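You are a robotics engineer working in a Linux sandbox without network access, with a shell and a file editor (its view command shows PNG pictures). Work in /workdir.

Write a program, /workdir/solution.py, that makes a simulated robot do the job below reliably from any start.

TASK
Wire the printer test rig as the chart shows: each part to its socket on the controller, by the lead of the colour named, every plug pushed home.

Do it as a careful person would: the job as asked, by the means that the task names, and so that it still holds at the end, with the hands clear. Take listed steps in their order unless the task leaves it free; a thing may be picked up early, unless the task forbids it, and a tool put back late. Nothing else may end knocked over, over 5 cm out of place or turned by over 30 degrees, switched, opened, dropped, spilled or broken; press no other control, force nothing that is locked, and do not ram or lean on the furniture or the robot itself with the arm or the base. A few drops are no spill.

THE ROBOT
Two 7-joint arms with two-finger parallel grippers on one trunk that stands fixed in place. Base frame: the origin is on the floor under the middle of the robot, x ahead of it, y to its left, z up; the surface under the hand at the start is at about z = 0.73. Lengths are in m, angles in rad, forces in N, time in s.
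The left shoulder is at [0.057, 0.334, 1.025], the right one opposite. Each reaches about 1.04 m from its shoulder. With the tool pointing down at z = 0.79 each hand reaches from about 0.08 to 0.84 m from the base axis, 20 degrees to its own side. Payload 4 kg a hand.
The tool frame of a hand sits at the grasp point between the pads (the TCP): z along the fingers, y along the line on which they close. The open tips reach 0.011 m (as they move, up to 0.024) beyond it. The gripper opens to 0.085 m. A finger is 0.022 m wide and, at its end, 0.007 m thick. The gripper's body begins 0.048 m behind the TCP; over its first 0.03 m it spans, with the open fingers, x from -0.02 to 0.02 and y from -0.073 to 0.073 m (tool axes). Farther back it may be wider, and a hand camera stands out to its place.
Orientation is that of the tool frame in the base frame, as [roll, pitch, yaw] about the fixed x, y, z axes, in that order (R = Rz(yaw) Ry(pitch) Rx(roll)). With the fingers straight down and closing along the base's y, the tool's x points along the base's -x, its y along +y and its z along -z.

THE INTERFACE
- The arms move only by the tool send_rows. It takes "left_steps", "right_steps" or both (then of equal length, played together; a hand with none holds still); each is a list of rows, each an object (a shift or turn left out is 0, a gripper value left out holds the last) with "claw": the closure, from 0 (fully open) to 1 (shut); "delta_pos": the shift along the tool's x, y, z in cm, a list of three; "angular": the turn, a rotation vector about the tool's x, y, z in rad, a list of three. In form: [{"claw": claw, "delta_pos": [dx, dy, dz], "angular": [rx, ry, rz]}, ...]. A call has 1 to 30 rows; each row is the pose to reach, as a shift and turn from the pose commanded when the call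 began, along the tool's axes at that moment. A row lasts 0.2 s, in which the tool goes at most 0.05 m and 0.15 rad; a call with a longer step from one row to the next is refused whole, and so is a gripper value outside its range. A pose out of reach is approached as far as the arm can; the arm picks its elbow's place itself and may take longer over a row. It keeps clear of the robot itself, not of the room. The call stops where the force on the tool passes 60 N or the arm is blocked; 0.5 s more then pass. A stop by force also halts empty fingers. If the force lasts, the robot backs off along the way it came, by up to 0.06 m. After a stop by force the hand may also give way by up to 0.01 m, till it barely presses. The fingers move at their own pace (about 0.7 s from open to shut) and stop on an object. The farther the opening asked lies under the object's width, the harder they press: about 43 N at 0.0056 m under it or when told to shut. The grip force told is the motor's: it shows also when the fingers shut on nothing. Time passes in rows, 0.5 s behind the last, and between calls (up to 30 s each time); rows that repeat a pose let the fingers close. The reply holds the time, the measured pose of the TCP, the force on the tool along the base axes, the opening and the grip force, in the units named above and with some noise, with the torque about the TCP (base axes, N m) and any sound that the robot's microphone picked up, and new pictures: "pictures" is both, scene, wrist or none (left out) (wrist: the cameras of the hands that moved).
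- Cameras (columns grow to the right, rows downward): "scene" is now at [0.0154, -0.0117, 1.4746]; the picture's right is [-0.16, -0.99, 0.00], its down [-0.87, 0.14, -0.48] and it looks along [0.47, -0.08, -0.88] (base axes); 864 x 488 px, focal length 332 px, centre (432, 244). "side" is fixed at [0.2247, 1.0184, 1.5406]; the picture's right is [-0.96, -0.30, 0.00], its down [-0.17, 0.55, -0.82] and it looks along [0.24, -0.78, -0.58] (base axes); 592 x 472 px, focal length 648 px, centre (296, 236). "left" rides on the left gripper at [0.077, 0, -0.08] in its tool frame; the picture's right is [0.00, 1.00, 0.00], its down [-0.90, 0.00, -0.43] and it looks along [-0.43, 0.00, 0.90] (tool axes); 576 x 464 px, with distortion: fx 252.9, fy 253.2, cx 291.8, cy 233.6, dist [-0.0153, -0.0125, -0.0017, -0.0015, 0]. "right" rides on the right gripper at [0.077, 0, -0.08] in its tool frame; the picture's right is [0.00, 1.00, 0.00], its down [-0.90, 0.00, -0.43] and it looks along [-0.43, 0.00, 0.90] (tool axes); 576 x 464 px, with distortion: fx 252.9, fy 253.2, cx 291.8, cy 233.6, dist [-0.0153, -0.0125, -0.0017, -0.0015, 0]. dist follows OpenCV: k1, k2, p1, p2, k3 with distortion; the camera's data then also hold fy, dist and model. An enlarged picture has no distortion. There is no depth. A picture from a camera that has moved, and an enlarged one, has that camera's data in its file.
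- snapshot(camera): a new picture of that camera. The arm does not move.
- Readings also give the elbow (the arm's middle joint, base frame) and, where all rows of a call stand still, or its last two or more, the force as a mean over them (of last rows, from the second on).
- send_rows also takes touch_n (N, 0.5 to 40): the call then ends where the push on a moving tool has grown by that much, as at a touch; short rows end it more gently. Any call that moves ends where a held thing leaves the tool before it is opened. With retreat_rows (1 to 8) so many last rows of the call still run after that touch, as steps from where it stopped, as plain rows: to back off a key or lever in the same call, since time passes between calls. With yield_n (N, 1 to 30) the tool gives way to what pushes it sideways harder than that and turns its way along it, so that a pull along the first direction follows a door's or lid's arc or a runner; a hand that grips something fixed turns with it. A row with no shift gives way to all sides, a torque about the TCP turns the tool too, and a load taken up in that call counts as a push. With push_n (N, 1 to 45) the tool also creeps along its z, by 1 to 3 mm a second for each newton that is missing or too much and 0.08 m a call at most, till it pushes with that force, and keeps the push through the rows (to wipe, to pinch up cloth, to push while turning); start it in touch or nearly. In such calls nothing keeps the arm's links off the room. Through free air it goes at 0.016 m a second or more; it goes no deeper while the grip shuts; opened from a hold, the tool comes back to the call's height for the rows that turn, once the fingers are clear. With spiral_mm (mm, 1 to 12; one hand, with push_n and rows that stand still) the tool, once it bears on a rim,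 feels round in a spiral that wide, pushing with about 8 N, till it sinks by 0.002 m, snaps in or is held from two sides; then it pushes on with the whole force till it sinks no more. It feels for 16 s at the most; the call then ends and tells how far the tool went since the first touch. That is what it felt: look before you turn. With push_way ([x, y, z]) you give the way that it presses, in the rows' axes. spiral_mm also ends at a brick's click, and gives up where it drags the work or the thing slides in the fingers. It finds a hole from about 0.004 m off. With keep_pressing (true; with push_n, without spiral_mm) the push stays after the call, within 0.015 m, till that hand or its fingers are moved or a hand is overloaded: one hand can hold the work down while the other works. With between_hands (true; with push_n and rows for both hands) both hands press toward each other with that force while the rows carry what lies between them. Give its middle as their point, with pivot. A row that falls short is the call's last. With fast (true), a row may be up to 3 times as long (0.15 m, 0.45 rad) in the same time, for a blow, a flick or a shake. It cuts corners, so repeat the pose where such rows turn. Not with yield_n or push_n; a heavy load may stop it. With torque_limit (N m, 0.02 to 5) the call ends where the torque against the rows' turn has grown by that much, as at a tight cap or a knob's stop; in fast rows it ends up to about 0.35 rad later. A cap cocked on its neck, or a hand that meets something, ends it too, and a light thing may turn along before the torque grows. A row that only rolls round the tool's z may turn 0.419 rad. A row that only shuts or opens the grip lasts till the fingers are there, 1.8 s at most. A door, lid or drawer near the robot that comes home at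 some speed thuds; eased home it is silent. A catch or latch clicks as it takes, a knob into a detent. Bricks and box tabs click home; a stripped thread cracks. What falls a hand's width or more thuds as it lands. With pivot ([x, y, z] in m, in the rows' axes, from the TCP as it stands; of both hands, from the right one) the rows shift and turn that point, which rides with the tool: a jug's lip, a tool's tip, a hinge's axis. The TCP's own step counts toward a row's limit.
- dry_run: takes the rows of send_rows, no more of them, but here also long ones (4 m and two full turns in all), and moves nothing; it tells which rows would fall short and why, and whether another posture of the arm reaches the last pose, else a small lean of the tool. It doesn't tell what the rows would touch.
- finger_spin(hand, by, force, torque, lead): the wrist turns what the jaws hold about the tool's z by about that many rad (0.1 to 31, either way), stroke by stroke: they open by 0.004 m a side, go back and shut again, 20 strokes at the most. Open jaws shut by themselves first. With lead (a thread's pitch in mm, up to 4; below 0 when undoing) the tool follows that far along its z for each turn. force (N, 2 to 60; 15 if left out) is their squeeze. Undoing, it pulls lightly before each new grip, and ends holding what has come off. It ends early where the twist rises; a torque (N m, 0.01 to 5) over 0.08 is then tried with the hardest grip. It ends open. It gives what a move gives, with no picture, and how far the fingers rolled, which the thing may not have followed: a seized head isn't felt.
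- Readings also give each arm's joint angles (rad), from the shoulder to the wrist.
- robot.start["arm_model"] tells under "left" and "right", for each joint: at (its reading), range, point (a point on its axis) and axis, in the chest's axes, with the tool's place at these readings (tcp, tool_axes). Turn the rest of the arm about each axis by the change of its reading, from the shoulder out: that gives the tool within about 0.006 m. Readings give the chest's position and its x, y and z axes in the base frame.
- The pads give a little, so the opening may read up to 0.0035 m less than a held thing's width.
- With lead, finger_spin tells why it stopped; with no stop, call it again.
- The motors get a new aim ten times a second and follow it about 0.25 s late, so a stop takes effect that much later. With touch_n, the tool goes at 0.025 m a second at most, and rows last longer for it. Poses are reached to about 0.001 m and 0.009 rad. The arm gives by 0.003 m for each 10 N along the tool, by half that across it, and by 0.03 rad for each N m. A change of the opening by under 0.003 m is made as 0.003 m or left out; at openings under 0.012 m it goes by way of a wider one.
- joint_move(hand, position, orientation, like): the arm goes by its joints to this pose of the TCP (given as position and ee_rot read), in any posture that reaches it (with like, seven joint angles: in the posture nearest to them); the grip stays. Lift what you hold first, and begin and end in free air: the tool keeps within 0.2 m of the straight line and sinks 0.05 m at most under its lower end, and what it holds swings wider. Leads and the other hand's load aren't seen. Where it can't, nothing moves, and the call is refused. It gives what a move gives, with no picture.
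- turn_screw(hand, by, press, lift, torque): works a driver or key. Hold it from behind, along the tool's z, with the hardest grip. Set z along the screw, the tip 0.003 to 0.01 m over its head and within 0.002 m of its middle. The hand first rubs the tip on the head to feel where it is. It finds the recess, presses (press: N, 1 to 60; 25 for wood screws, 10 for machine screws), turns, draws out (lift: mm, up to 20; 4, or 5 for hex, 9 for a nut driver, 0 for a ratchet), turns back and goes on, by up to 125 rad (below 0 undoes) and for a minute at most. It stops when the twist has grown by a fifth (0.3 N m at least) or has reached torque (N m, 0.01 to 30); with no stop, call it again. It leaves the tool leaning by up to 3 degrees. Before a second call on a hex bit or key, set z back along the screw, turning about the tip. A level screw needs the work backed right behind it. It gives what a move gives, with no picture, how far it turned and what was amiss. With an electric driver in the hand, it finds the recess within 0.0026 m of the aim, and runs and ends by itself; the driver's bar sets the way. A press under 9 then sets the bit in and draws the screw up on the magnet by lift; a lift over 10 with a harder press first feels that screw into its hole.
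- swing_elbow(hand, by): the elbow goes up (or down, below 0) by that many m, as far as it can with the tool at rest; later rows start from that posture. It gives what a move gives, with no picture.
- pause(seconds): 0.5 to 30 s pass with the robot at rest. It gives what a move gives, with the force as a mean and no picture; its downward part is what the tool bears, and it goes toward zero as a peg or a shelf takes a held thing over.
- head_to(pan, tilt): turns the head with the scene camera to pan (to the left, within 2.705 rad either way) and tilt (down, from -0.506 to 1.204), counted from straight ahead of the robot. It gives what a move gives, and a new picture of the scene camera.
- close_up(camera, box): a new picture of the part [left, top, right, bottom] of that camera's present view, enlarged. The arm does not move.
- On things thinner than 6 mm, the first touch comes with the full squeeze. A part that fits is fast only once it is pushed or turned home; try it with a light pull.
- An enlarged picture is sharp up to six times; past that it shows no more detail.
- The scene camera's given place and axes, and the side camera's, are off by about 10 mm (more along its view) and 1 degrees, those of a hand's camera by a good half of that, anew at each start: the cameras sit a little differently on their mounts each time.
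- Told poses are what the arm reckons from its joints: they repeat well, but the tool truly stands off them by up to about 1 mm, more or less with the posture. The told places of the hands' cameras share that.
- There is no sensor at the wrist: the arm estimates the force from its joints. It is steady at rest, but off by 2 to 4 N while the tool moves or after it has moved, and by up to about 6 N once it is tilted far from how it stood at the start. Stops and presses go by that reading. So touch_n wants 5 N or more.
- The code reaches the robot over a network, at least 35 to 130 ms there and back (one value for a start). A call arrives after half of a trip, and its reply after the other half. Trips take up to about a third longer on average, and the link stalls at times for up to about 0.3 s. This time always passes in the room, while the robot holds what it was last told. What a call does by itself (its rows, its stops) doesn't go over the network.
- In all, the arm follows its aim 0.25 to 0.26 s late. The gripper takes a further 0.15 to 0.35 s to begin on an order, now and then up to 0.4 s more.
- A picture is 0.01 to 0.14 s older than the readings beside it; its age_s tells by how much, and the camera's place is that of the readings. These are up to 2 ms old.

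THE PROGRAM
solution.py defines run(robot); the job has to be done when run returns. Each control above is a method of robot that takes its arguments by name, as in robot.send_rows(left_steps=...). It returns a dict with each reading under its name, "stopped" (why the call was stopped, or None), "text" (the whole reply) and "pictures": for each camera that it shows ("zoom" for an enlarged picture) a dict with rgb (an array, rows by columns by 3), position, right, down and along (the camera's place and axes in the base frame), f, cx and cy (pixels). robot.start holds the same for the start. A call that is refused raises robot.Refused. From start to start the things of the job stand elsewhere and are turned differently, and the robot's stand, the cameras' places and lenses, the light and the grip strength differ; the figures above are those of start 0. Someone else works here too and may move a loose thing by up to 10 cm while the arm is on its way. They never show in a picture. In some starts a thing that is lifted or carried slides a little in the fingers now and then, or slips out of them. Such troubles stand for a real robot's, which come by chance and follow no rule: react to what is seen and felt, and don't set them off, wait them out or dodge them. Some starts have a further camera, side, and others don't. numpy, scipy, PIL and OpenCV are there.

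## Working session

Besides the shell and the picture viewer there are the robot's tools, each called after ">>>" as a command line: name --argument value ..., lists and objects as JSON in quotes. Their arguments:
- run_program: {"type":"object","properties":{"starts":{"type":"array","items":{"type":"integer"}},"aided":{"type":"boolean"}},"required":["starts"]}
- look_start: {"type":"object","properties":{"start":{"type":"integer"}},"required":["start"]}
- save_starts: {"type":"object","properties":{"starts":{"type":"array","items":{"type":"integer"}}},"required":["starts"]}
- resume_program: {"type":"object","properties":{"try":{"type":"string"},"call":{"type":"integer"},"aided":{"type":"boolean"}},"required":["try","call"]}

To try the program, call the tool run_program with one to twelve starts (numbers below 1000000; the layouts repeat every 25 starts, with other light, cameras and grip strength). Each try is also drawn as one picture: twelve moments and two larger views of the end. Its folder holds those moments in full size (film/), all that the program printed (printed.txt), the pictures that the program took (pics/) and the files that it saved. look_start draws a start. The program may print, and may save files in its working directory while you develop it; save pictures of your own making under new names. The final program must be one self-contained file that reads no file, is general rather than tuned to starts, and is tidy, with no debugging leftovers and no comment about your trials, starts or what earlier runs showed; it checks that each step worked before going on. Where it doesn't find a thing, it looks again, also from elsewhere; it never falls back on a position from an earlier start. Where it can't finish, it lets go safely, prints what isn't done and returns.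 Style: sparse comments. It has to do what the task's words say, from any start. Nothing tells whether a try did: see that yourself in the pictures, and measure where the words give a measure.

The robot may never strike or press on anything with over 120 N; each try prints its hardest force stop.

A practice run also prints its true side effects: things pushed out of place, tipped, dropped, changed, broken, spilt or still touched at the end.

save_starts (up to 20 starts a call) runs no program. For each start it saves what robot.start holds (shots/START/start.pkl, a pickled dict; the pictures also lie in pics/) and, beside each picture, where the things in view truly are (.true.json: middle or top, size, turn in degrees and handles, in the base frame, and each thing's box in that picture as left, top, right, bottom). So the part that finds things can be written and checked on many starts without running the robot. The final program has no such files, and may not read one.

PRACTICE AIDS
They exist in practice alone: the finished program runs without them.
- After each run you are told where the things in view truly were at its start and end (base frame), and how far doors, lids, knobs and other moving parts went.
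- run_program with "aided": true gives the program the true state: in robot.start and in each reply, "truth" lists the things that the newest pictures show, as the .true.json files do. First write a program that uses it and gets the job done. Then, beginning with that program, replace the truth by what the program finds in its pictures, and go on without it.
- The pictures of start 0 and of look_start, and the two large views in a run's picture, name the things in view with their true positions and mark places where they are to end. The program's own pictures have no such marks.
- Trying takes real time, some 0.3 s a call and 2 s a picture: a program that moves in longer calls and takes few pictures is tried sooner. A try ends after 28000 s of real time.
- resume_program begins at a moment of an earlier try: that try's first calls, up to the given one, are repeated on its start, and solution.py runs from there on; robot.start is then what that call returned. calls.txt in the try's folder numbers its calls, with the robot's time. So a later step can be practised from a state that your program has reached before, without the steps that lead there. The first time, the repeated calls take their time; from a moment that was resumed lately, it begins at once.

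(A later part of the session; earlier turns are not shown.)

```bash
cd /workdir; cat src/p7_plan.py
```

```text
# ---------------------------------------------------------------- the job

SPOTS = grid(np.arange(-0.25, -0.069, 0.02), np.arange(-0.45, 0.451, 0.015), [HALF_BODY[2]]).reshape(-1, 3)
BEND = 0.056
MOST_STEPS, MOST_SETBACKS = 80, 24

Move = namedtuple('Move', 'cost plug grip goal socket')


def under_arc(colour, points):
    """How deep points lie inside the bow that this lead will make when it is plugged in; 0 outside."""
    left, right = (s.y for s in WIRING[colour])
    half, sag = (left - right) / 2, 0.48 * np.sqrt(CABLE ** 2 - (left - right) ** 2)
    across = np.abs(points[..., 1] - (left + right) / 2) / (half + 0.035)
    back = np.maximum(-points[..., 0] - 0.034, 0) / (sag + 0.035)
    return np.maximum(1 - (across ** 3 + back ** 3) ** (1 / 3), 0)


class Plan:
    """The cheapest moves, of one plug at a time, that bring a lead to where the cost `final(plan)` is low.

    The places are the lead's left and right plug as they lie, its two sockets, and the spots on the table.
    A table of costs has a row for each place of one plug and a column for each of the other. Costs count in moves.
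    """

    def __init__(self, job, colour, final):
        self.job, self.colour, self.ends = job, colour, job.ends(colour)
        self.sockets = dict(enumerate(WIRING[colour], 2))
        self.places = np.vstack([[p.position for p in self.ends], [seat(s) for s in WIRING[colour]], SPOTS])
        self.seated = np.isin(np.arange(len(self.places)), list(self.sockets))
        self.at = [next((n for n, s in self.sockets.items() if np.array_equal(seat(s), p.position)), end)
                   for end, p in enumerate(self.ends)]
        self.grips = [job.grips(p) if self.at[end] == end else [] for end, p in enumerate(self.ends)]

        roots = self.places - 0.021 * np.array([direction(p.heading) for p in self.ends] + [direction(0)] * (len(self.places) - 2))
        x, y = roots[:, :1], roots[:, 1:2]
        self.length = np.hypot(x - x.T, np.abs(y - y.T) - BEND) + BEND
        sag = 0.48 * np.sqrt(np.maximum(CABLE ** 2 - self.length ** 2, 0))
        self.footprint = (((x + x.T) / 2 - sag - 0.025, np.maximum(x, x.T) + 0.025),
                          (np.minimum(y, y.T) - 0.01, np.maximum(y, y.T) + 0.01))

        disturbance = self.disturbance()
        self.steps = [(disturbance + self.pairing(side * (y - y.T))).astype(np.float32) for side in (1, -1)]
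        self.to_go = final(self).astype(np.float32)
        self.idle = self.to_go[tuple(self.at)]
        self.look_ahead()

    def disturbance(self):
        """The cost of putting a plug or its cable among other leads, and of dragging its partner into them."""
        job, table = self.job, self.job.map
        entry = np.r_[np.inf, np.inf, 0, 0, job.crowding(self.colour)][:, None]
        covered = table.count([c for c in job.loose if c != self.colour], *self.footprint) / 900
        snug = np.clip((0.07 - table.read(table.room(self.colour), self.places)) / 0.03, 0, 1) * ~self.seated
        return entry + ~self.seated[:, None] * covered + 12 * snug * np.maximum(self.length - 0.19, 0)

    def pairing(self, aside):
        """The cost, for the cable's length and spring, of bringing a plug so far out to its own side of its partner."""
        length, springy = self.length, np.abs(aside) < 0.08
        beside_loose = np.where((length < SPAN) & (aside > 0.054), 0, np.inf)
        beside_seated = np.where((length < SPAN) & ~springy, 4 + 5 * np.maximum(length - 0.17, 0), np.inf)
        beside_seated += (aside < 0) * (1 if WIRING[self.colour][0].round else 4)
        first_in = np.where((length < SPAN + 0.04) & (aside > 0.02), 0.3 * springy + 5 * np.maximum(length - SPAN, 0), np.inf)
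        last_in = np.where(aside == 0, np.inf, 0.2 * (aside < 0))
        return np.where(self.seated[:, None], np.where(self.seated, last_in, first_in), np.where(self.seated, beside_seated, beside_loose))

    def covers(self, plug):
        (x0, x1), (y0, y1), (x, y, _) = *self.footprint, plug.position
        return (x0 < x) & (x < x1) & (y0 - 0.012 < y) & (y < y1 + 0.012)

    def strain(self, grip, margin=0.0):
        """The cost of each place for a plug that is brought there in this grip."""
        job, facing = self.job, grip._replace(heading=grip.heading + self.job.turn_to_rig(grip))
        cost = job.strain(facing, np.where(self.seated[:, None], self.places * [0.2, 1, 0.2], self.places), margin)
        cost += np.where(self.seated, 0, job.overhang(facing, self.places))
        if grip.reversed or grip.lean < min(SOCKET_LEANS) - 0.03:
            cost[self.seated] = np.inf
        return cost

    def look_ahead(self):
        puts, takes = [], []
        for arm, pose in self.job.attitudes(np.array([-0.1, 0, 0]), [0.0], LEANS):
            grip = Grip(arm, pose.heading, pose.lean, False)
            puts.append(self.strain(grip).astype(np.float32))
            takes.append(np.where(self.seated, np.inf, self.strain(grip, 0.018)).astype(np.float32))
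            takes[-1][:2] = [min([1.5] + [cost for cost, g in grips if (g.arm, g.lean, g.reversed) == (arm, pose.lean, False)])
                             for grips in self.grips]
        for _ in range(8):
            for step, to_go in zip(self.steps, (self.to_go, self.to_go.T)):
                after = step + to_go
                for put, take in zip(puts, takes):
                    np.minimum(to_go, 1 + take[:, None] + np.min(put[:, None] + after, 0), out=to_go)

    def options(self, end, grip, cost=0.0, count=1):
        """The best moves of one plug in a given grip, to places that lie well apart."""
        to_go = self.to_go.T if end else self.to_go
        total = 1 + cost + self.strain(grip) + (self.steps[end] + to_go)[:, self.at[1 - end]]
        while count and np.isfinite(total.min()):
            n, count = int(total.argmin()), count - 1
            yield Move(total[n], self.ends[end], grip, self.places[n], self.sockets.get(n))
            total[np.linalg.norm(self.places - self.places[n], axis=1) < 0.03] = np.inf

    def moves(self):
        moves = [m for end, grips in enumerate(self.grips) for cost, grip in grips for m in self.options(end, grip, cost, 2)]
        hindrance = [0.8 * self.job.is_hemmed(p) + 0.8 * self.job.tries(p) for p in self.ends]
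        return sorted((m for m in moves if m.cost < self.idle), key=lambda m: m.cost + hindrance[m.plug is self.ends[1]])


class Job(Handler):
    def __init__(self, robot):
        super().__init__(robot)
        self.map, self.loose, self.order, self.current = None, {}, (), None
        self.taken, self.failed, self.hemmed, self.missing, self.laid, self.tugged = None, [], [], [], [], []

    def free_sockets(self, colour):
        return [s for s in WIRING[colour] if s not in self.seated]

    def ends(self, colour):
        """The lead's plugs, from its left to its right."""
        plugs = self.loose[colour] + [Plug(colour, seat(s)) for s in WIRING[colour] if s in self.seated]
        facing = sum(direction(p.heading) for p in plugs) if len(self.loose[colour]) == 2 else 0
        return sorted(plugs, key=lambda p: -p.position @ np.cross(UP, facing + direction(0)))

    def loose_plugs(self, colour):
        """The lead's plugs on the map, as far as the hand cameras have not told otherwise."""
        plugs = [p for p in self.map.plugs[colour] if not any(same(p, m) for m in self.missing)][:len(self.free_sockets(colour))]
        return [p._replace(heading=self.sighted.heading) if self.sighted and same(p, self.sighted) else p for p in plugs]

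    def pinned_by(self, plug):
        """The plugged-in leads under whose cable this plug is caught."""
        return [c for c in WIRING if c != plug.colour and not self.free_sockets(c)
                and self.map.inside(c, plug.position) > -0.012 and self.map.lies_on(c, plug.colour)]

    def is_hemmed(self, plug):
        return any(same(plug, p) for p in self.hemmed) or bool(self.pinned_by(plug)) or self.map.room_beside(plug)[0].min() < 0.021

    def tries(self, plug):
        return sum(same(plug, p) for p in self.failed)

    def pulls_back(self, colour, line, pinned=()):
        """Ways to draw the start of this line of cable points away from the rig, as (point, heading, drag)."""
        room = self.map.room(colour)
        for n in range(3, min(len(line) - 2, 17)):
            point, along = line[n], (line[n + 2] - line[n - 2]) / np.linalg.norm(line[n + 2] - line[n - 2])
            if along[0] > 0.3:
                break
            if point[0] < -0.06 and self.map.read(room, point) > 0.022 and all(self.map.inside(c, point) < -0.015 for c in pinned):
                way = along - [0.7, 0, 0]
                drag = way / np.linalg.norm(way) * (min(0.008 * n + 0.04, 0.11) if pinned else 0.05)
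                yield from ((point, np.arctan2(along[1], along[0]), drag * share) for share in (1, 0.6))

    def pulls_ahead(self, plug):
        """The way to draw a plug forward by its tip, if there is room for that."""
        track = plug.position + np.array([[0.025], [0.045], [0.065]]) * direction(plug.heading)
        if track[:, 0].max() < -0.06 and self.map.read(self.map.room(plug.colour), track).min() > 0.021:
            yield track[0], plug.heading, track[2] - track[0]

    def tug_once(self, pulls):
        for point, heading, drag in pulls:
            if all(np.linalg.norm(point - earlier) > 0.012 for earlier in self.tugged):
                self.tugged.append(point)
                if self.tug(point, heading, drag):
                    return True
                self.tugged.pop()
        return False

    def loosen(self, plug):
        """Drags a plug clear of what hems it in, or else the plug beside it. Returns False if there is no place to pinch."""
        beside = [p for plugs in self.loose.values() for p in plugs if 0 < apart(p, plug) < 0.05]
        return any(self.tug_once(self.pulls_back(p.colour, self.map.trace(p), self.pinned_by(p))) or self.tug_once(self.pulls_ahead(p))
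                   for p in [plug] + beside)

    def crowding(self, colour):
        """A cost for each spot, for what lies on or near it and for having been tried for this lead before."""
        table = self.map
        cables = table.foreign(colour) | ~table.seen
        bows = table.beneath(c for c in WIRING if c != colour and len(self.free_sockets(c)) < 2)
        plugs = table.bodies(p for c, plugs in self.loose.items() if c != colour for p in plugs)
        cost = sum(0.3 * (np.linalg.norm(SPOTS - spot, axis=1) < 0.025) for c, spot in self.laid if c == colour)
        for cells, back, ahead, side, price in ((cables, 24, 28, 24, 2), (cables, 60, 36, 34, 0.15), (bows, 28, 28, 24, 8),
                                                (bows, 50, 38, 36, 0.5), (plugs, 40, 36, 32, 4), (plugs, 90, 45, 46, 0.2)):
            hit = cv2.dilate(cells.astype(np.float32), np.ones((back + ahead + 1, 2 * side + 1)), anchor=(side, back))
            cost = cost + price * table.read(hit, SPOTS)
        return cost

    def follow(self, plan):
        """Makes the plan's first move, or frees the plug for it. Returns False if there is none."""
        partner = lambda plug: plan.ends[plug is plan.ends[0]]
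        move = next((m for m in plan.moves()[:25] if self.can_take(m.grip, m.plug, partner(m.plug), m.goal)), None)
        if move is None:
            return False
        plug = self.taken = move.plug
        print(f'{plug.colour}: from {plug.position[:2].round(3)} to {move.socket.name if move.socket else move.goal[:2].round(3)} cost {move.cost:.2f} call {self.robot.n} order {"".join(c[0] for c in self.order)}')  # DBG
        hemmed, tries = self.is_hemmed(plug), self.tries(plug)
        if (tries % 2 == 0 if hemmed else tries % 3 == 2) and self.loosen(plug):
            self.failed.append(plug)
        else:
            hold = self.pick(move.grip, plug, partner(plug), insist=hemmed)
            self.deliver(hold, plan.options(plug is plan.ends[1], hold.grip, count=8))
            self.failed, self.hemmed = ([p for p in plugs if not same(p, plug)] for plugs in (self.failed, self.hemmed))
        self.missing = []
        return True

    def deliver(self, hold, moves):
        """Makes the first of these moves that suits the way in which the plug has come to be held."""
        colour = hold.plug.colour
        for move in moves:
            if on_side(hold.plug) and not WIRING[colour][0].round:
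                ways = (1, -1) if len(self.laid) % 2 else (-1, 1)
                if move.socket or not any(self.roll_flat(hold, move.goal, way) for way in ways):
                    continue
            elif not self.can_bring(hold, move.goal):
                continue
            elif move.socket:
                return self.insert(hold, move.socket)
            else:
                self.lay(hold, move.goal)
            return self.laid.append((colour, move.goal))
        self.let_go(hold.grip.arm)
        raise Trouble(f'no place was in reach for the {colour} plug')

    def choose_order(self):
        """The order of the leads in which the fewest plugs are covered, or passed over, by an earlier lead."""
        covered, clash = {}, {}
        for first, then in itertools.permutations(self.loose, 2):
            covered[first, then] = np.array([under_arc(first, p.position) > 0.05 for p in self.loose[then]], bool)
            ys = [p.position[1] for p in self.loose[first]] + [s.y for s in WIRING[first]]
            passed = sum(min(ys) < p.position[1] < max(ys) for p in self.loose[then])
            tangled = self.map.traps(then, first) or (covered[first, then].any() and self.map.traps(first, then))
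            clash[first, then] = passed * (0.5 if np.ptp(ys) > 2 * SPAN else 0.1) + 2 * tangled

        def cost(order):
            parked = sum(np.any([covered[c, then] for c in order[:n]], 0).sum() for n, then in enumerate(order))
            begun = sum(n * (c == self.current or len(self.free_sockets(c)) == 1) for n, c in enumerate(order))
            return parked + sum(clash[pair] for pair in itertools.combinations(order, 2)) + 100 * begun

        return min(itertools.permutations(self.loose), key=cost)

    def shunt(self, colour):
        """Moves a lead off those that it lies on, and away from where those due before it will lie."""
        if len(self.loose[colour]) < 2 or sum(c == colour for c, _ in self.laid) > 5:
            return False
        beneath = [self.map.cells[self.map.leads[c]][:, 1] for c in self.loose if c != colour and self.map.traps(colour, c)]
        earlier = self.order[:self.order.index(colour)]

        def final(plan):
            places, cost = plan.places, np.where(plan.seated, np.inf, 0)
            for n, other in enumerate(earlier):
                depth = under_arc(other, places)
                cost += (1.2 if n else 6) * (depth > 0.05) + 0.3 * (depth > 0) + 2 * (self.map.inside(other, places) > -0.005)
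            left, right = (cost + np.linalg.norm(places - p.position, axis=1) for p in plan.ends)
            total = left[:, None] + right + sum(2 * plan.covers(p) for other in earlier for p in self.loose[other])
            for ys in beneath:
                short = [4.0 * (side * places[:, 1] < np.max(side * ys) + 0.015) for side in (1, -1)]
                total += np.minimum(*(s[:, None] + s for s in short))
            return total

        return self.follow(Plan(self, colour, final))

    def make_room(self, colour):
        """Moves one plug of a lead that lies on this one, or where this one will lie."""
        covered = [c for c in self.order[1:] if any(under_arc(colour, p.position) > 0.05 for p in self.loose[c])
                   and not self.map.traps(colour, c)]
        upper = [c for c in self.order[1:] if any(c != lower and self.map.traps(c, lower) for lower in [colour] + covered)]
        return any(self.shunt(c) for c in upper + covered)

    def advance(self, colour):
        self.current = colour
        return self.follow(Plan(self, colour, lambda plan: np.where(np.outer(plan.seated, plan.seated), 0, np.inf)))

    def search(self, colour):
        """Looks for a missing plug with the hand cameras, and failing that draws it out by its cable."""
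        lines = [self.map.trace(plug) for plug in self.ends(colour)]
        places = [line[-1] for line in lines] + [np.array([-0.08, y, HALF_BODY[2]]) for y in (0.3, 0.1, -0.1, -0.3)]
        for n, place in enumerate(places):
            arm = self.hover([min(place[0], -0.06), place[1], 0.03], LEANS, 0.12)
            for plug in self.map_around(arm, place, 0.13)[1].plugs[colour]:
                if not any(same(plug, p) for p in self.loose[colour]):
                    self.loose[colour] = [*self.loose[colour], plug][:len(self.free_sockets(colour))]
            self.park(arm)
            if len(self.ends(colour)) == 2:
                return True
            if n < len(lines) and self.tug_once(self.pulls_back(colour, lines[n][::-1])):
                return False
        self.missing = []
        raise Trouble(f'a {colour} plug was not found')

    def inspect(self, colours):
        """Looks at each plug that these leads have in a socket, and pushes it home if it is not."""
        plugged = [(s, c) for c in colours for s in WIRING[c] if s in self.seated]
        for socket, colour in sorted(plugged, key=lambda pair: pair[0].y):
            arm = self.hover(seat(socket) + [-0.01, 0, 0.02], SOCKET_LEANS, 0.055)
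            self.secure(arm, socket, colour, self.map_around(arm, np.array([-0.06, socket.y, 0]), 0.06)[1].usual)

    def step(self):
        self.map = self.overview()
        for colour in WIRING:
            if sum(p.score > 0.6 for p in self.map.plugs[colour]) > len(self.free_sockets(colour)):
                self.inspect([colour])
        self.loose = {c: self.loose_plugs(c) for c in WIRING if self.free_sockets(c)}
        print('ends', {c: [(*p.position[:2].round(3).tolist(), round(float(p.heading), 1)) for p in e] for c, e in self.loose.items()})  # DBG
        self.order = self.choose_order()
        colour = self.order[0]
        if len(self.ends(colour)) < 2 and not self.search(colour):
            return
        if not (self.make_room(colour) or self.advance(colour)):
            raise Trouble(f'no move was found for the {colour} lead')

    def note(self, trouble):
        if self.taken is None:
            return
        if isinstance(trouble, Hemmed) and not self.is_hemmed(self.taken):
            self.hemmed.append(self.taken)
        else:
            self.failed.append(self.taken)
        if isinstance(trouble, Missing):
            self.missing.append(self.taken)

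    def clear_hands(self):
        """Sets down what is held and parks the arms."""
        try:
            if self.held:
                self.put_back(self.held)
            for arm in self.arms:
                self.park(arm)
        except (Trouble, self.robot.Refused) as trouble:
            print(f'The hands could not be cleared: {trouble}')

    def wire(self):
        setbacks = 0
        for _ in range(MOST_STEPS):
            self.taken = None
            try:
                if self.scene_mount is None:
                    self.survey(self.find_rig())
                elif len(self.seated) < len(SOCKETS):
                    self.step()
                else:
                    self.inspect(WIRING)
                    break
            except Exception as trouble:
                print(f'Setback: {trouble}')
                print('TROUBLE', trouble, 'call', self.robot.n, '' if isinstance(trouble, Trouble) else _tb.format_exc())  # DBG
                self.note(trouble)
                self.clear_hands()
                setbacks += 1
                if setbacks == MOST_SETBACKS:
                    break
        self.clear_hands()
        self.overview()  # DBG
        self.report()
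        print('seated', len(self.seated), 'proud', len(self.proud), 'setbacks', setbacks, 'steps', _)  # DBG

    def report(self):
        undone = [(c, s) for c, pair in WIRING.items() for s in pair if s not in self.seated - self.proud]
        for colour, socket in undone:
            print(f'Not done: the {colour} lead is not {"home " * (socket in self.seated)}in the {socket.name} socket.')
        if not undone:
            print('All six leads are wired and every plug is home.')


def run(robot):
    Job(robot).wire()
```

```bash
cd /workdir; cat src/p2_fit.py src/p3_rig.py src/p5_bench.py src/dev.py; cat tmp/build.sh tmp/lg.sh
```

```text
# ---------------------------------------------------------------- outlines

def box_corners(xs, ys, zs):
    return np.array(list(itertools.product(xs, ys, zs)), float)


def outline(view, parts, count=90):
    """Samples along the silhouette of convex parts: point indices, blend between them, and outward normals."""
    flat = [view.project(p) for p in parts]
    hulls = [cv2.convexHull(f.astype(np.float32), returnPoints=False)[:, 0] for f in flat]
    total = sum(cv2.arcLength(f[h].astype(np.float32), True) for f, h in zip(flat, hulls))
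    out, offset = [], 0
    for n, (f, hull) in enumerate(zip(flat, hulls)):
        edges = np.roll(f[hull], -1, 0) - f[hull]
        lengths = np.linalg.norm(edges, axis=1)
        ends = np.cumsum(lengths)
        at = np.arange(0, ends[-1], total / count)
        k = np.searchsorted(ends, at, side='right')
        blend = 1 - (ends[k] - at) / lengths[k]
        points = f[hull][k] + blend[:, None] * edges[k]
        normals = edges[k][:, ::-1] * [1, -1] / lengths[k, None]
        normals *= np.sign(np.sum(normals * (points - f.mean(0)), 1))[:, None]
        free = np.ones(len(at), bool)
        for m, (g, other) in enumerate(zip(flat, hulls)):
            if m != n:
                shape = g[other].astype(np.float32)
                free &= [cv2.pointPolygonTest(shape, tuple(p), True) < -total / count / 2 for p in points.tolist()]
        out.append((offset + hull[k][free], offset + np.roll(hull, -1)[k][free], blend[free, None], normals[free]))
        offset += len(f)
    return [np.concatenate(column) for column in zip(*out)]


def fit_outline(sights, place, start, spread, searches, skip=None):
    """Fits place(x), a list of convex point clouds, to the edges of soft masks in (view, mask) pairs.

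    Edges that face the picture direction `skip` are left out. Returns x and the share of the outline found.
    """
    start, spread = np.asarray(start, float), np.asarray(spread, float)
    moved, share = np.zeros(len(start)), 0.0
    for search in searches:
        x = start + spread * moved
        parts = place(x)
        clouds = [np.vstack(parts)] + [np.vstack(place(x + d)) for d in np.diag(spread * 1e-3)]
        rows, gaps, weights = [], [], []
        for view, mask in sights:
            samples = outline(view, parts)
            a, b, blend, normals = samples if skip is None else [c[samples[3] @ skip < 0.7] for c in samples]
            uv = [view.project(c[a] * (1 - blend) + c[b] * blend) for c in clouds]
            scale = view.f / ((clouds[0].mean(0) - view.position) @ view.axes[:, 2])
            offsets = np.linspace(-1, 1, 41) * max(search * scale, 4)
            line = (uv[0][:, None] + offsets[:, None] * normals[:, None]).astype(np.float32)
            profile = cv2.remap(mask, line[..., 0], line[..., 1], cv2.INTER_LINEAR, borderMode=cv2.BORDER_REPLICATE) - 0.5
            falls = (profile[:, :-1] > 0) & (profile[:, 1:] <= 0)
            cross = offsets[:-1] + (offsets[1] - offsets[0]) * profile[:, :-1] / np.maximum(profile[:, :-1] - profile[:, 1:], 1e-6)
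            nearest = np.argmin(np.where(falls, np.abs(cross), np.inf), 1)
            gap = cross[np.arange(len(a)), nearest] / scale
            found = falls.any(1)
            rows.append(np.column_stack([np.sum((w - uv[0]) * normals, 1) for w in uv[1:]]) * 1e3 / scale)
            gaps.append(np.where(found, gap, 0))
            weights.append(found / (1 + (gap / (0.4 * search)) ** 2))
        rows, gaps, weights = np.vstack(rows), np.concatenate(gaps), np.concatenate(weights)
        share = float(np.mean(weights))
        scaled = rows.T * weights / search ** 2
        moved += np.linalg.solve(scaled @ rows + np.eye(len(x)), scaled @ gaps - moved)
    return start + spread * moved, share


# ---------------------------------------------------------------- the rig
# Rig frame: x into the sockets from the plane of their faces, y to the left of that, z up from the table.

Socket = namedtuple('Socket', 'name y z round')

WIRING = {
    'blue': (Socket('fan', 0.315, 0.028, True), Socket('controller FAN', 0.1, 0.032, True)),
    'red': (Socket('X motor', 0.245, 0.032, False), Socket('controller X', 0.02, 0.032, False)),
    'green': (Socket('Y motor', 0.175, 0.032, False), Socket('controller Y', 0.06, 0.032, False)),
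    'yellow': (Socket('controller Z', -0.06, 0.032, False), Socket('Z motor', -0.175, 0.032, False)),
    'purple': (Socket('controller FEED', -0.02, 0.032, False), Socket('feed motor', -0.245, 0.032, False)),
    'orange': (Socket('controller HEAT', -0.1, 0.032, True), Socket('heater', -0.315, 0.028, True)),
}
SOCKETS = [s for pair in WIRING.values() for s in pair]
CONTROLLER = box_corners((0, 0.077), (-0.126, 0.126), (0.012, 0.062))
HEATER_SOCK = np.array([0.027, -0.315, 0.077])


class Rig:
    def __init__(self, x, y, heading, z=TABLE):
        self.origin, self.heading, self.axes = np.array([x, y, z]), heading, turned(heading)

    def world(self, points):
        return np.asarray(points) @ self.axes.T + self.origin

    def local(self, points):
        return (np.asarray(points) - self.origin) @ self.axes


def grid(xs, ys, zs):
    return np.stack(np.meshgrid(xs, ys, zs, indexing='ij'), -1).squeeze()


def balanced(view):
    """The picture with the colour cast of its commonest near-grey, the table, taken out."""
    image = cv2.GaussianBlur(view.rgb.astype(np.float32), (0, 0), 0.8)
    pixels = image[::6, ::6].reshape(-1, 3) + 1
    pixels = pixels[pixels[:, 1] > 0.4 * np.percentile(pixels[:, 1], 90)]
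    tints, cast = np.log(pixels / pixels[:, 1:2]), np.zeros(3)
    for width in (0.25, 0.15, 0.1, 0.07):
        cast = np.average(tints, 0, np.exp(-np.sum((tints - cast) ** 2, 1) / (2 * width ** 2)) + 1e-12)
    return image / np.exp(cast).astype(np.float32)


def teal_mask(view):
    r, g, b = balanced(view).transpose(2, 0, 1)
    return np.clip((np.minimum(g, b) - r - 1.5 * np.maximum(b - 1.25 * g, 0)) / (g + 25) / 0.34, 0, 1)


def fit_controller(view, rig, spread, searches):
    place = lambda x: [Rig(*x).world(CONTROLLER)]
    x, share = fit_outline([(view, teal_mask(view))], place, [*rig.origin[:2], rig.heading, TABLE], spread, searches, skip=(0, 1))
    return Rig(*x), share


def spot_rig(view):
    """The rig as the scene camera shows it: the teal controller, with the heater's red sock at its right."""
    cell = 0.002
    plane = grid(np.arange(0.2, 1.05, cell), np.arange(-0.7, 0.7, cell), [TABLE + 0.062])
    teal = (view.sample(plane, teal_mask(view)) > 0.5).astype(np.uint8)
    teal = cv2.morphologyEx(teal, cv2.MORPH_CLOSE, np.ones((5, 5)))
    teal = cv2.morphologyEx(teal, cv2.MORPH_OPEN, np.ones((15, 15)))
    r, g, b = balanced(view).transpose(2, 0, 1)
    red = (r > 1.4 * np.maximum(g, b) + 10).astype(np.float32)
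    best, best_score = None, 0.6
    for contour in cv2.findContours(teal, cv2.RETR_EXTERNAL, cv2.CHAIN_APPROX_SIMPLE)[0]:
        corners = cv2.boxPoints(cv2.minAreaRect(contour))[:, ::-1] * cell + plane[0, 0, :2]
        short, long = sorted((corners[1] - corners[0], corners[2] - corners[1]), key=np.linalg.norm)
        if not 0.21 < np.linalg.norm(long) < 0.32:
            continue
        away = short / np.linalg.norm(short) * np.sign(short @ (corners.mean(0) - view.position[:2]))
        top = corners.mean(0) + away * (np.linalg.norm(short) - 0.077) / 2
        for inward in (away, -away):
            rig = Rig(*(top - inward * 0.0385), np.arctan2(inward[1], inward[0]))
            rig, share = fit_controller(view, rig, [0.1, 0.1, 0.2, 0.1], [0.03, 0.03, 0.02, 0.02, 0.01, 0.006, 0.004])
            around = np.arange(-0.02, 0.02, cell)
            sock = view.sample(rig.world(HEATER_SOCK + grid(around, around, [0])), red).mean()
            if share + min(3 * sock, 0.6) > best_score:
                best, best_score = rig, share + min(3 * sock, 0.6)
    return best


def socket_scores(view, rig, socket, reach, cell=0.00025):
    """How much the face looks like this socket, at offsets (y, z) up to `reach` from where it should be."""
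    y, z = np.meshgrid(*(np.arange(-round(h / cell), round(h / cell) + 1) * cell for h in (0.0095, 0.0075)), indexing='ij')
    if socket.round:
        from_hole = np.hypot(y, z) - 0.003
    else:
        from_hole = np.maximum(np.abs(y) - 0.00625, np.abs(z) - 0.0045)
    around = 0.45 if abs(socket.y) < 0.126 else 0.1 if socket.round else 1.1
    template = np.interp(from_hole, np.array([-0.3, 0.3, 0.6, 1.2]) * 1e-3, [0, 1, 1, around]).astype(np.float32)
    extra = round(reach / cell)
    ys, zs = (np.arange(-(n // 2) - extra, n // 2 + extra + 1) * cell for n in template.shape)
    points = rig.world(grid([0], socket.y + ys, socket.z + zs))
    patch = view.sample(points)[..., 1].astype(np.float32)
    scores = cv2.matchTemplate(patch, template, cv2.TM_CCOEFF_NORMED)
    outside = cv2.matchTemplate((~view.covers(points)).astype(np.float32), np.ones_like(template), cv2.TM_CCORR)
    return np.where(outside < 0.5, np.nan_to_num(scores), 0).astype(np.float32)


def find_socket(view, rig, socket, reach):
    """The point of the face plane, in the rig frame, at which the socket is seen; None if it is not."""
    scores = socket_scores(view, rig, socket, reach)
    peak = np.array(np.unravel_index(scores.argmax(), scores.shape))
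    if scores.max() < 0.6 or peak.min() == 0 or peak.max() == len(scores) - 1:
        return None
    top = np.maximum(scores - scores.max() + 0.05, 0)
    offset = (np.array(ndimage.center_of_mass(top)) / (len(scores) - 1) * 2 - 1) * reach
    return np.array([0, socket.y + offset[0], socket.z + offset[1]])


def snap_to_sockets(view, rig):
    """The rig moved onto the controller in a hand camera's picture, then so that its row of sockets matches best."""
    rig, _ = fit_controller(view, rig, [0.2, 0.2, 0.3, 0], np.geomspace(0.08, 0.004, 10))
    reach, cell = 0.06, 0.0005
    steps = np.arange(-0.036, 0.0361, 0.001)
    shifts, eye, total = grid(steps, steps, [0]), rig.local(view.position), 0
    for socket in SOCKETS:
        scores = cv2.dilate(np.maximum(socket_scores(view, rig, socket, reach, cell), 0) ** 2, np.ones((11, 11)))
        rays = shifts + [0, socket.y, socket.z] - eye
        at = ((eye - rays * eye[0] / rays[..., :1])[..., 1:] - [socket.y, socket.z] + reach) / cell
        total = total + ndimage.map_coordinates(cv2.GaussianBlur(scores, (0, 0), 3), np.moveaxis(at, -1, 0), order=1)
    return Rig(*rig.world(shifts.reshape(-1, 3)[total.argmax()])[:2], rig.heading)


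def adjust(rig, arms, views):
    """Fits the rig's place and the mounts of the hand cameras to the sockets seen in (arm, view) pairs."""
    seen = []
    for arm, view in views:
        found = [(s, find_socket(view, rig, s, 0.008)) for s in SOCKETS]
        seen.append([([0, s.y, s.z], view.project(rig.world(p))) for s, p in found if p is not None])

    def misfit(x):
        mounts = dict(zip(arms, x[3:].reshape(-1, 6)))
        out = [x[3:] / np.tile([0.01] * 3 + [0.005] * 3, len(arms)) * 0.5, (x[:3] - start[:3]) / [0.05, 0.05, 0.1]]
        for (arm, view), pairs in zip(views, seen):
            view.remount(mounts[arm])
            for point, pixel in pairs:
                point = Rig(*x[:3]).world(point)
                out.append((view.project(point) - pixel) / view.f * np.linalg.norm(point - view.position) / 0.0005)
        return np.concatenate(out)

    start = np.concatenate([rig.origin[:2], [rig.heading], *(arm.mount for arm in arms)])
    x = least_squares(misfit, start, loss='soft_l1', x_scale=0.01).x
    gaps = np.linalg.norm(misfit(x)[len(x):].reshape(-1, 2), axis=1) * 0.0005
    for arm, mount in zip(arms, x[3:].reshape(-1, 6)):
        arm.mount = mount
    return Rig(*x[:3]), gaps


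# ---------------------------------------------------------------- looking round

GAZES = ((0, 0.9), (0, 0.7), (0, 1.1), (0.4, 0.9), (-0.4, 0.9))


class Bench:
    """Knows where the rig is, and takes the arms to and from the table in front of it."""

    def __init__(self, robot):
        self.robot = robot
        self.arms = [Arm(robot, side) for side in ('left', 'right')]
        self.rig = self.scene = None
        self.scene_mount = None
        self.gazes = itertools.cycle(GAZES)
        self.seated = set()

    def waypoint(self, arm, pose):
        x, y, _ = self.rig.local(0.8 * pose.position + 0.2 * arm.home.position)
        return pose._replace(position=self.rig.world([min(x, -0.05), y, 0.19]))

    def route(self, arm, pose):
        at_home = np.linalg.norm(arm.position - arm.home.position) < 0.03
        return [self.waypoint(arm, pose), pose] if at_home else [pose]

    def park(self, arm):
        if np.linalg.norm(arm.position - arm.home.position) < 0.03:
            return
        if arm.opening < 0.022:
            arm.grip(0.028)
        if self.rig is None:
            return arm.take_home_posture()
        level = arm.pose._replace(roll=0.0)
        lifted = level._replace(position=np.r_[arm.position[:2], max(arm.position[2], TABLE + 0.1)])
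        arm.move(lifted, self.waypoint(arm, level), arm.home)
        if np.linalg.norm(arm.position - arm.home.position) > 0.02 or np.abs(arm.joints - PARK_JOINTS).max() > 0.5:
            arm.take_home_posture()

    def attitudes(self, point, headings, leans):
        """Ways to have a hand at a point of the rig frame, as (arm, pose), the nearer arm first."""
        place = self.rig.world(point)
        nearest = sorted(self.arms, key=lambda arm: np.linalg.norm(arm.shoulder - place))
        return [(arm, arm.unwound(Pose(place, self.rig.heading + heading, lean)))
                for lean, arm, heading in itertools.product(leans, nearest, headings)]

    def approach(self, arm, first, *rest):
        """Brings the hand to the first pose, provided that it can go on through the rest."""
        if not arm.reaches([*self.route(arm, first), *rest]):
            return False
        for other in self.arms:
            if other is not arm:
                self.park(other)
        level = np.r_[arm.position[:2], max(arm.position[2], TABLE + 0.12)]
        arm.go(arm.pose._replace(position=level), *self.route(arm, first), opening=0.05)
        return True

    def hover(self, point, leans, height):
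        for arm, pose in self.attitudes(point, [0.0], leans):
            if self.approach(arm, withdrawn(pose, height)):
                return arm
        raise Trouble('no arm reaches a place on the table')

    def find_rig(self):
        for arm in self.arms:
            arm.take_home_posture()
        for pan, tilt in itertools.islice(self.gazes, len(GAZES)):
            self.scene = View(self.robot.head_to(pan=pan, tilt=tilt)['pictures']['scene'])
            ahead = self.scene.cast(self.scene.centre, TABLE)
            spotted = spot_rig(View(enlarged(self.robot, 'scene', self.scene, ahead + box_corners((-0.3, 0.35), (-0.6, 0.6), [0]))))
            if spotted is not None:
                self.rig = Rig(*self.scene.cast(self.scene.project(spotted.origin), TABLE)[:2], spotted.heading)
                return spotted
        raise Trouble('the rig was not found')

    def view_sockets(self, arm, point, swings, leans, whole=False):
        """A hand camera's picture of the sockets from the first of these hand attitudes that is in reach."""
        for swing, lean in itertools.product(swings, leans):
            pose = arm.unwound(Pose(self.rig.world(point), self.rig.heading + arm.sign * swing, lean))
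            if arm.reaches(self.route(arm, pose)):
                arm.go(*self.route(arm, pose), opening=0.085)
                middle = self.rig.local(pose.position + 0.04 * direction(pose.heading))[1]
                half = 0.4 if whole else 0.11
                return [(arm, arm.look(self.rig.world(box_corners([0], (middle - half, middle + half), (0.01, 0.05)))))]
        return []

    def survey(self, spotted):
        """Measures the rig's place, and how the hand cameras sit, from pictures of the sockets."""
        views, wide = [], []
        for arm in self.arms:
            arm.mount = np.zeros(6)
            side = np.sign(self.rig.local(arm.home.position)[1])
            first = self.view_sockets(arm, [-0.06, 0.1 * side, 0.14], [0, 0.3], [0.15, 0.3, 0, 0.45, -0.15], whole=True)
            if first and not views:
                self.rig = snap_to_sockets(first[0][1], self.rig)
            views += first
            wide += [view for _, view in first]
            leans = [0, 0.15, 0.3, -0.15, 0.45]
            views += self.view_sockets(arm, [-0.05, 0.1 * side, 0.11], [0.7], leans)
            views += self.view_sockets(arm, [-0.05, 0.1 * side, 0.11], [-0.7, -0.35, -0.15], leans)
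            views += self.view_sockets(arm, [-0.05, 0.18 * side, 0.085], [0, 0.3], [0.35, 0.2, 0, -0.15])
            views += self.view_sockets(arm, [-0.045, 0.27 * side, 0.09], [0, 0.3], leans)
            self.park(arm)
        for _ in range(3):
            self.rig, gaps = adjust(self.rig, self.arms, views)
            print(len(views), len(gaps), np.percentile(gaps * 1000, [50, 90, 100]).round(2), self.rig.origin.round(4), round(self.rig.heading, 4))  # DBG
        if np.sum(gaps < 0.0015) < 12:
            raise Trouble('the sockets were not found')
        self.align_scene(spotted, wide)

    def align_scene(self, spotted, wide):
        """Corrects the scene camera's pose by where it spotted the rig, then by the plugs that wide hand views show as well."""
        points, pixels = list(self.rig.world(CONTROLLER[1::2])), list(self.scene.project(spotted.world(CONTROLLER[1::2])))
        self.scene_mount = fit_mount(self.scene, points, pixels)
        shown = self.overview().plugs
        for view in wide:
            for plug in itertools.chain(*TableMap([view], self.rig, (-0.3, 0), (-0.45, 0.45)).plugs.values()):
                other = min(shown[plug.colour], key=lambda p: apart(p, plug), default=None)
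                if other and apart(plug, other) < 0.04 and min(plug.score, other.score) > 0.65:
                    points.append(self.rig.world(plug.position))
                    pixels.append(self.scene.project(self.rig.world(other.position)))
        self.scene_mount = fit_mount(self.scene, points, pixels)
        print('scene', len(points), self.scene_mount.round(3), np.abs(self.scene.project(points) - pixels).max().round(1))  # DBG

    def overview(self):
        for arm in self.arms:
            self.park(arm)
        tiles = [View(enlarged(self.robot, 'scene', self.scene, self.rig.world(box_corners((-0.36, 0), ys, [0]))), self.scene_mount)
                 for ys in ((-0.56, 0.01), (-0.01, 0.56))]
        return TableMap(tiles, self.rig, (-0.38, 0), (-0.58, 0.58), self.seated)

    def map_around(self, arm, point, half):
        """The table round a point of the rig frame, by the hand camera."""
        view = arm.look(self.rig.world(point + box_corners((-half, half), (-half, half), [0])))
        x, y, _ = point
        return view, TableMap([view], self.rig, (x - half, min(x + half, 0)), (y - half, y + half), self.seated)


# ---- development harness
import pickle as _pk, traceback as _tb
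class _Proxy:
    def __init__(s, r):
        s._r = r; s.start = r.start; s.Refused = r.Refused; s.n = 0
        s._f = open('log.pkl', 'wb'); s._put('start', {}, r.start)
    def _put(s, name, kw, d):
        e = dict(d) if isinstance(d, dict) else d
        if isinstance(e, dict) and e.get('pictures'):
            e['pictures'] = {k: {a: b for a, b in v.items() if a != 'rgb'} for k, v in e['pictures'].items()}
        _pk.dump((name, kw, e), s._f); s._f.flush()
    def __getattr__(s, name):
        def call(**kw):
            s.n += 1
            try:
                d = getattr(s._r, name)(**kw)
            except s.Refused as x:
                s._put(name, kw, 'REFUSED ' + str(x)); print('#', s.n, name, 'REFUSED', x); raise
            s._put(name, kw, d)
            if name not in ('close_up', 'dry_run'):
                t = [l for l in d['text'].split('\n') if not l.startswith(('left_', 'right_', 'chest', 'head', 'time_s', 'left joints', 'right joints'))]
                if t: print('   #', s.n, name, ' | '.join(t)[:300])
            return d
        return call
_run = run
def run(robot):
    global PROXY
    PROXY = _Proxy(robot)
    import sys
    out = sys.stdout; sys.stdout = open('out.txt', 'w', buffering=1)
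    try:
        _run(PROXY)
    except Exception:
        print(_tb.format_exc())
    finally:
        sys.stdout.close(); sys.stdout = out
    print(open('out.txt').read().strip().split('\n')[-1][:200])
#!/bin/bash
# build.sh extra... : library parts + extra + harness -> solution.py ; library alone -> tmp/lib.py
cd /workdir; cat src/p[0-9]*.py > tmp/lib.py; cat tmp/lib.py "$@" src/dev.py > solution.py
#!/bin/bash
# lg.sh run [pattern] [width]
d=$(python3 -c "a,b='$1'.split('_');print(f'/workdir/runs/{int(a):03d}_start{b}')")
grep -E "${2:-: from|press|TROUBLE|tug|Trace|Error|stopped}" $d/out.txt | sed -e 's/; the commanded pose.*//' -e 's/the force on the tool changed by as much as was asked/TOUCH/' | cut -c1-${3:-250}
```

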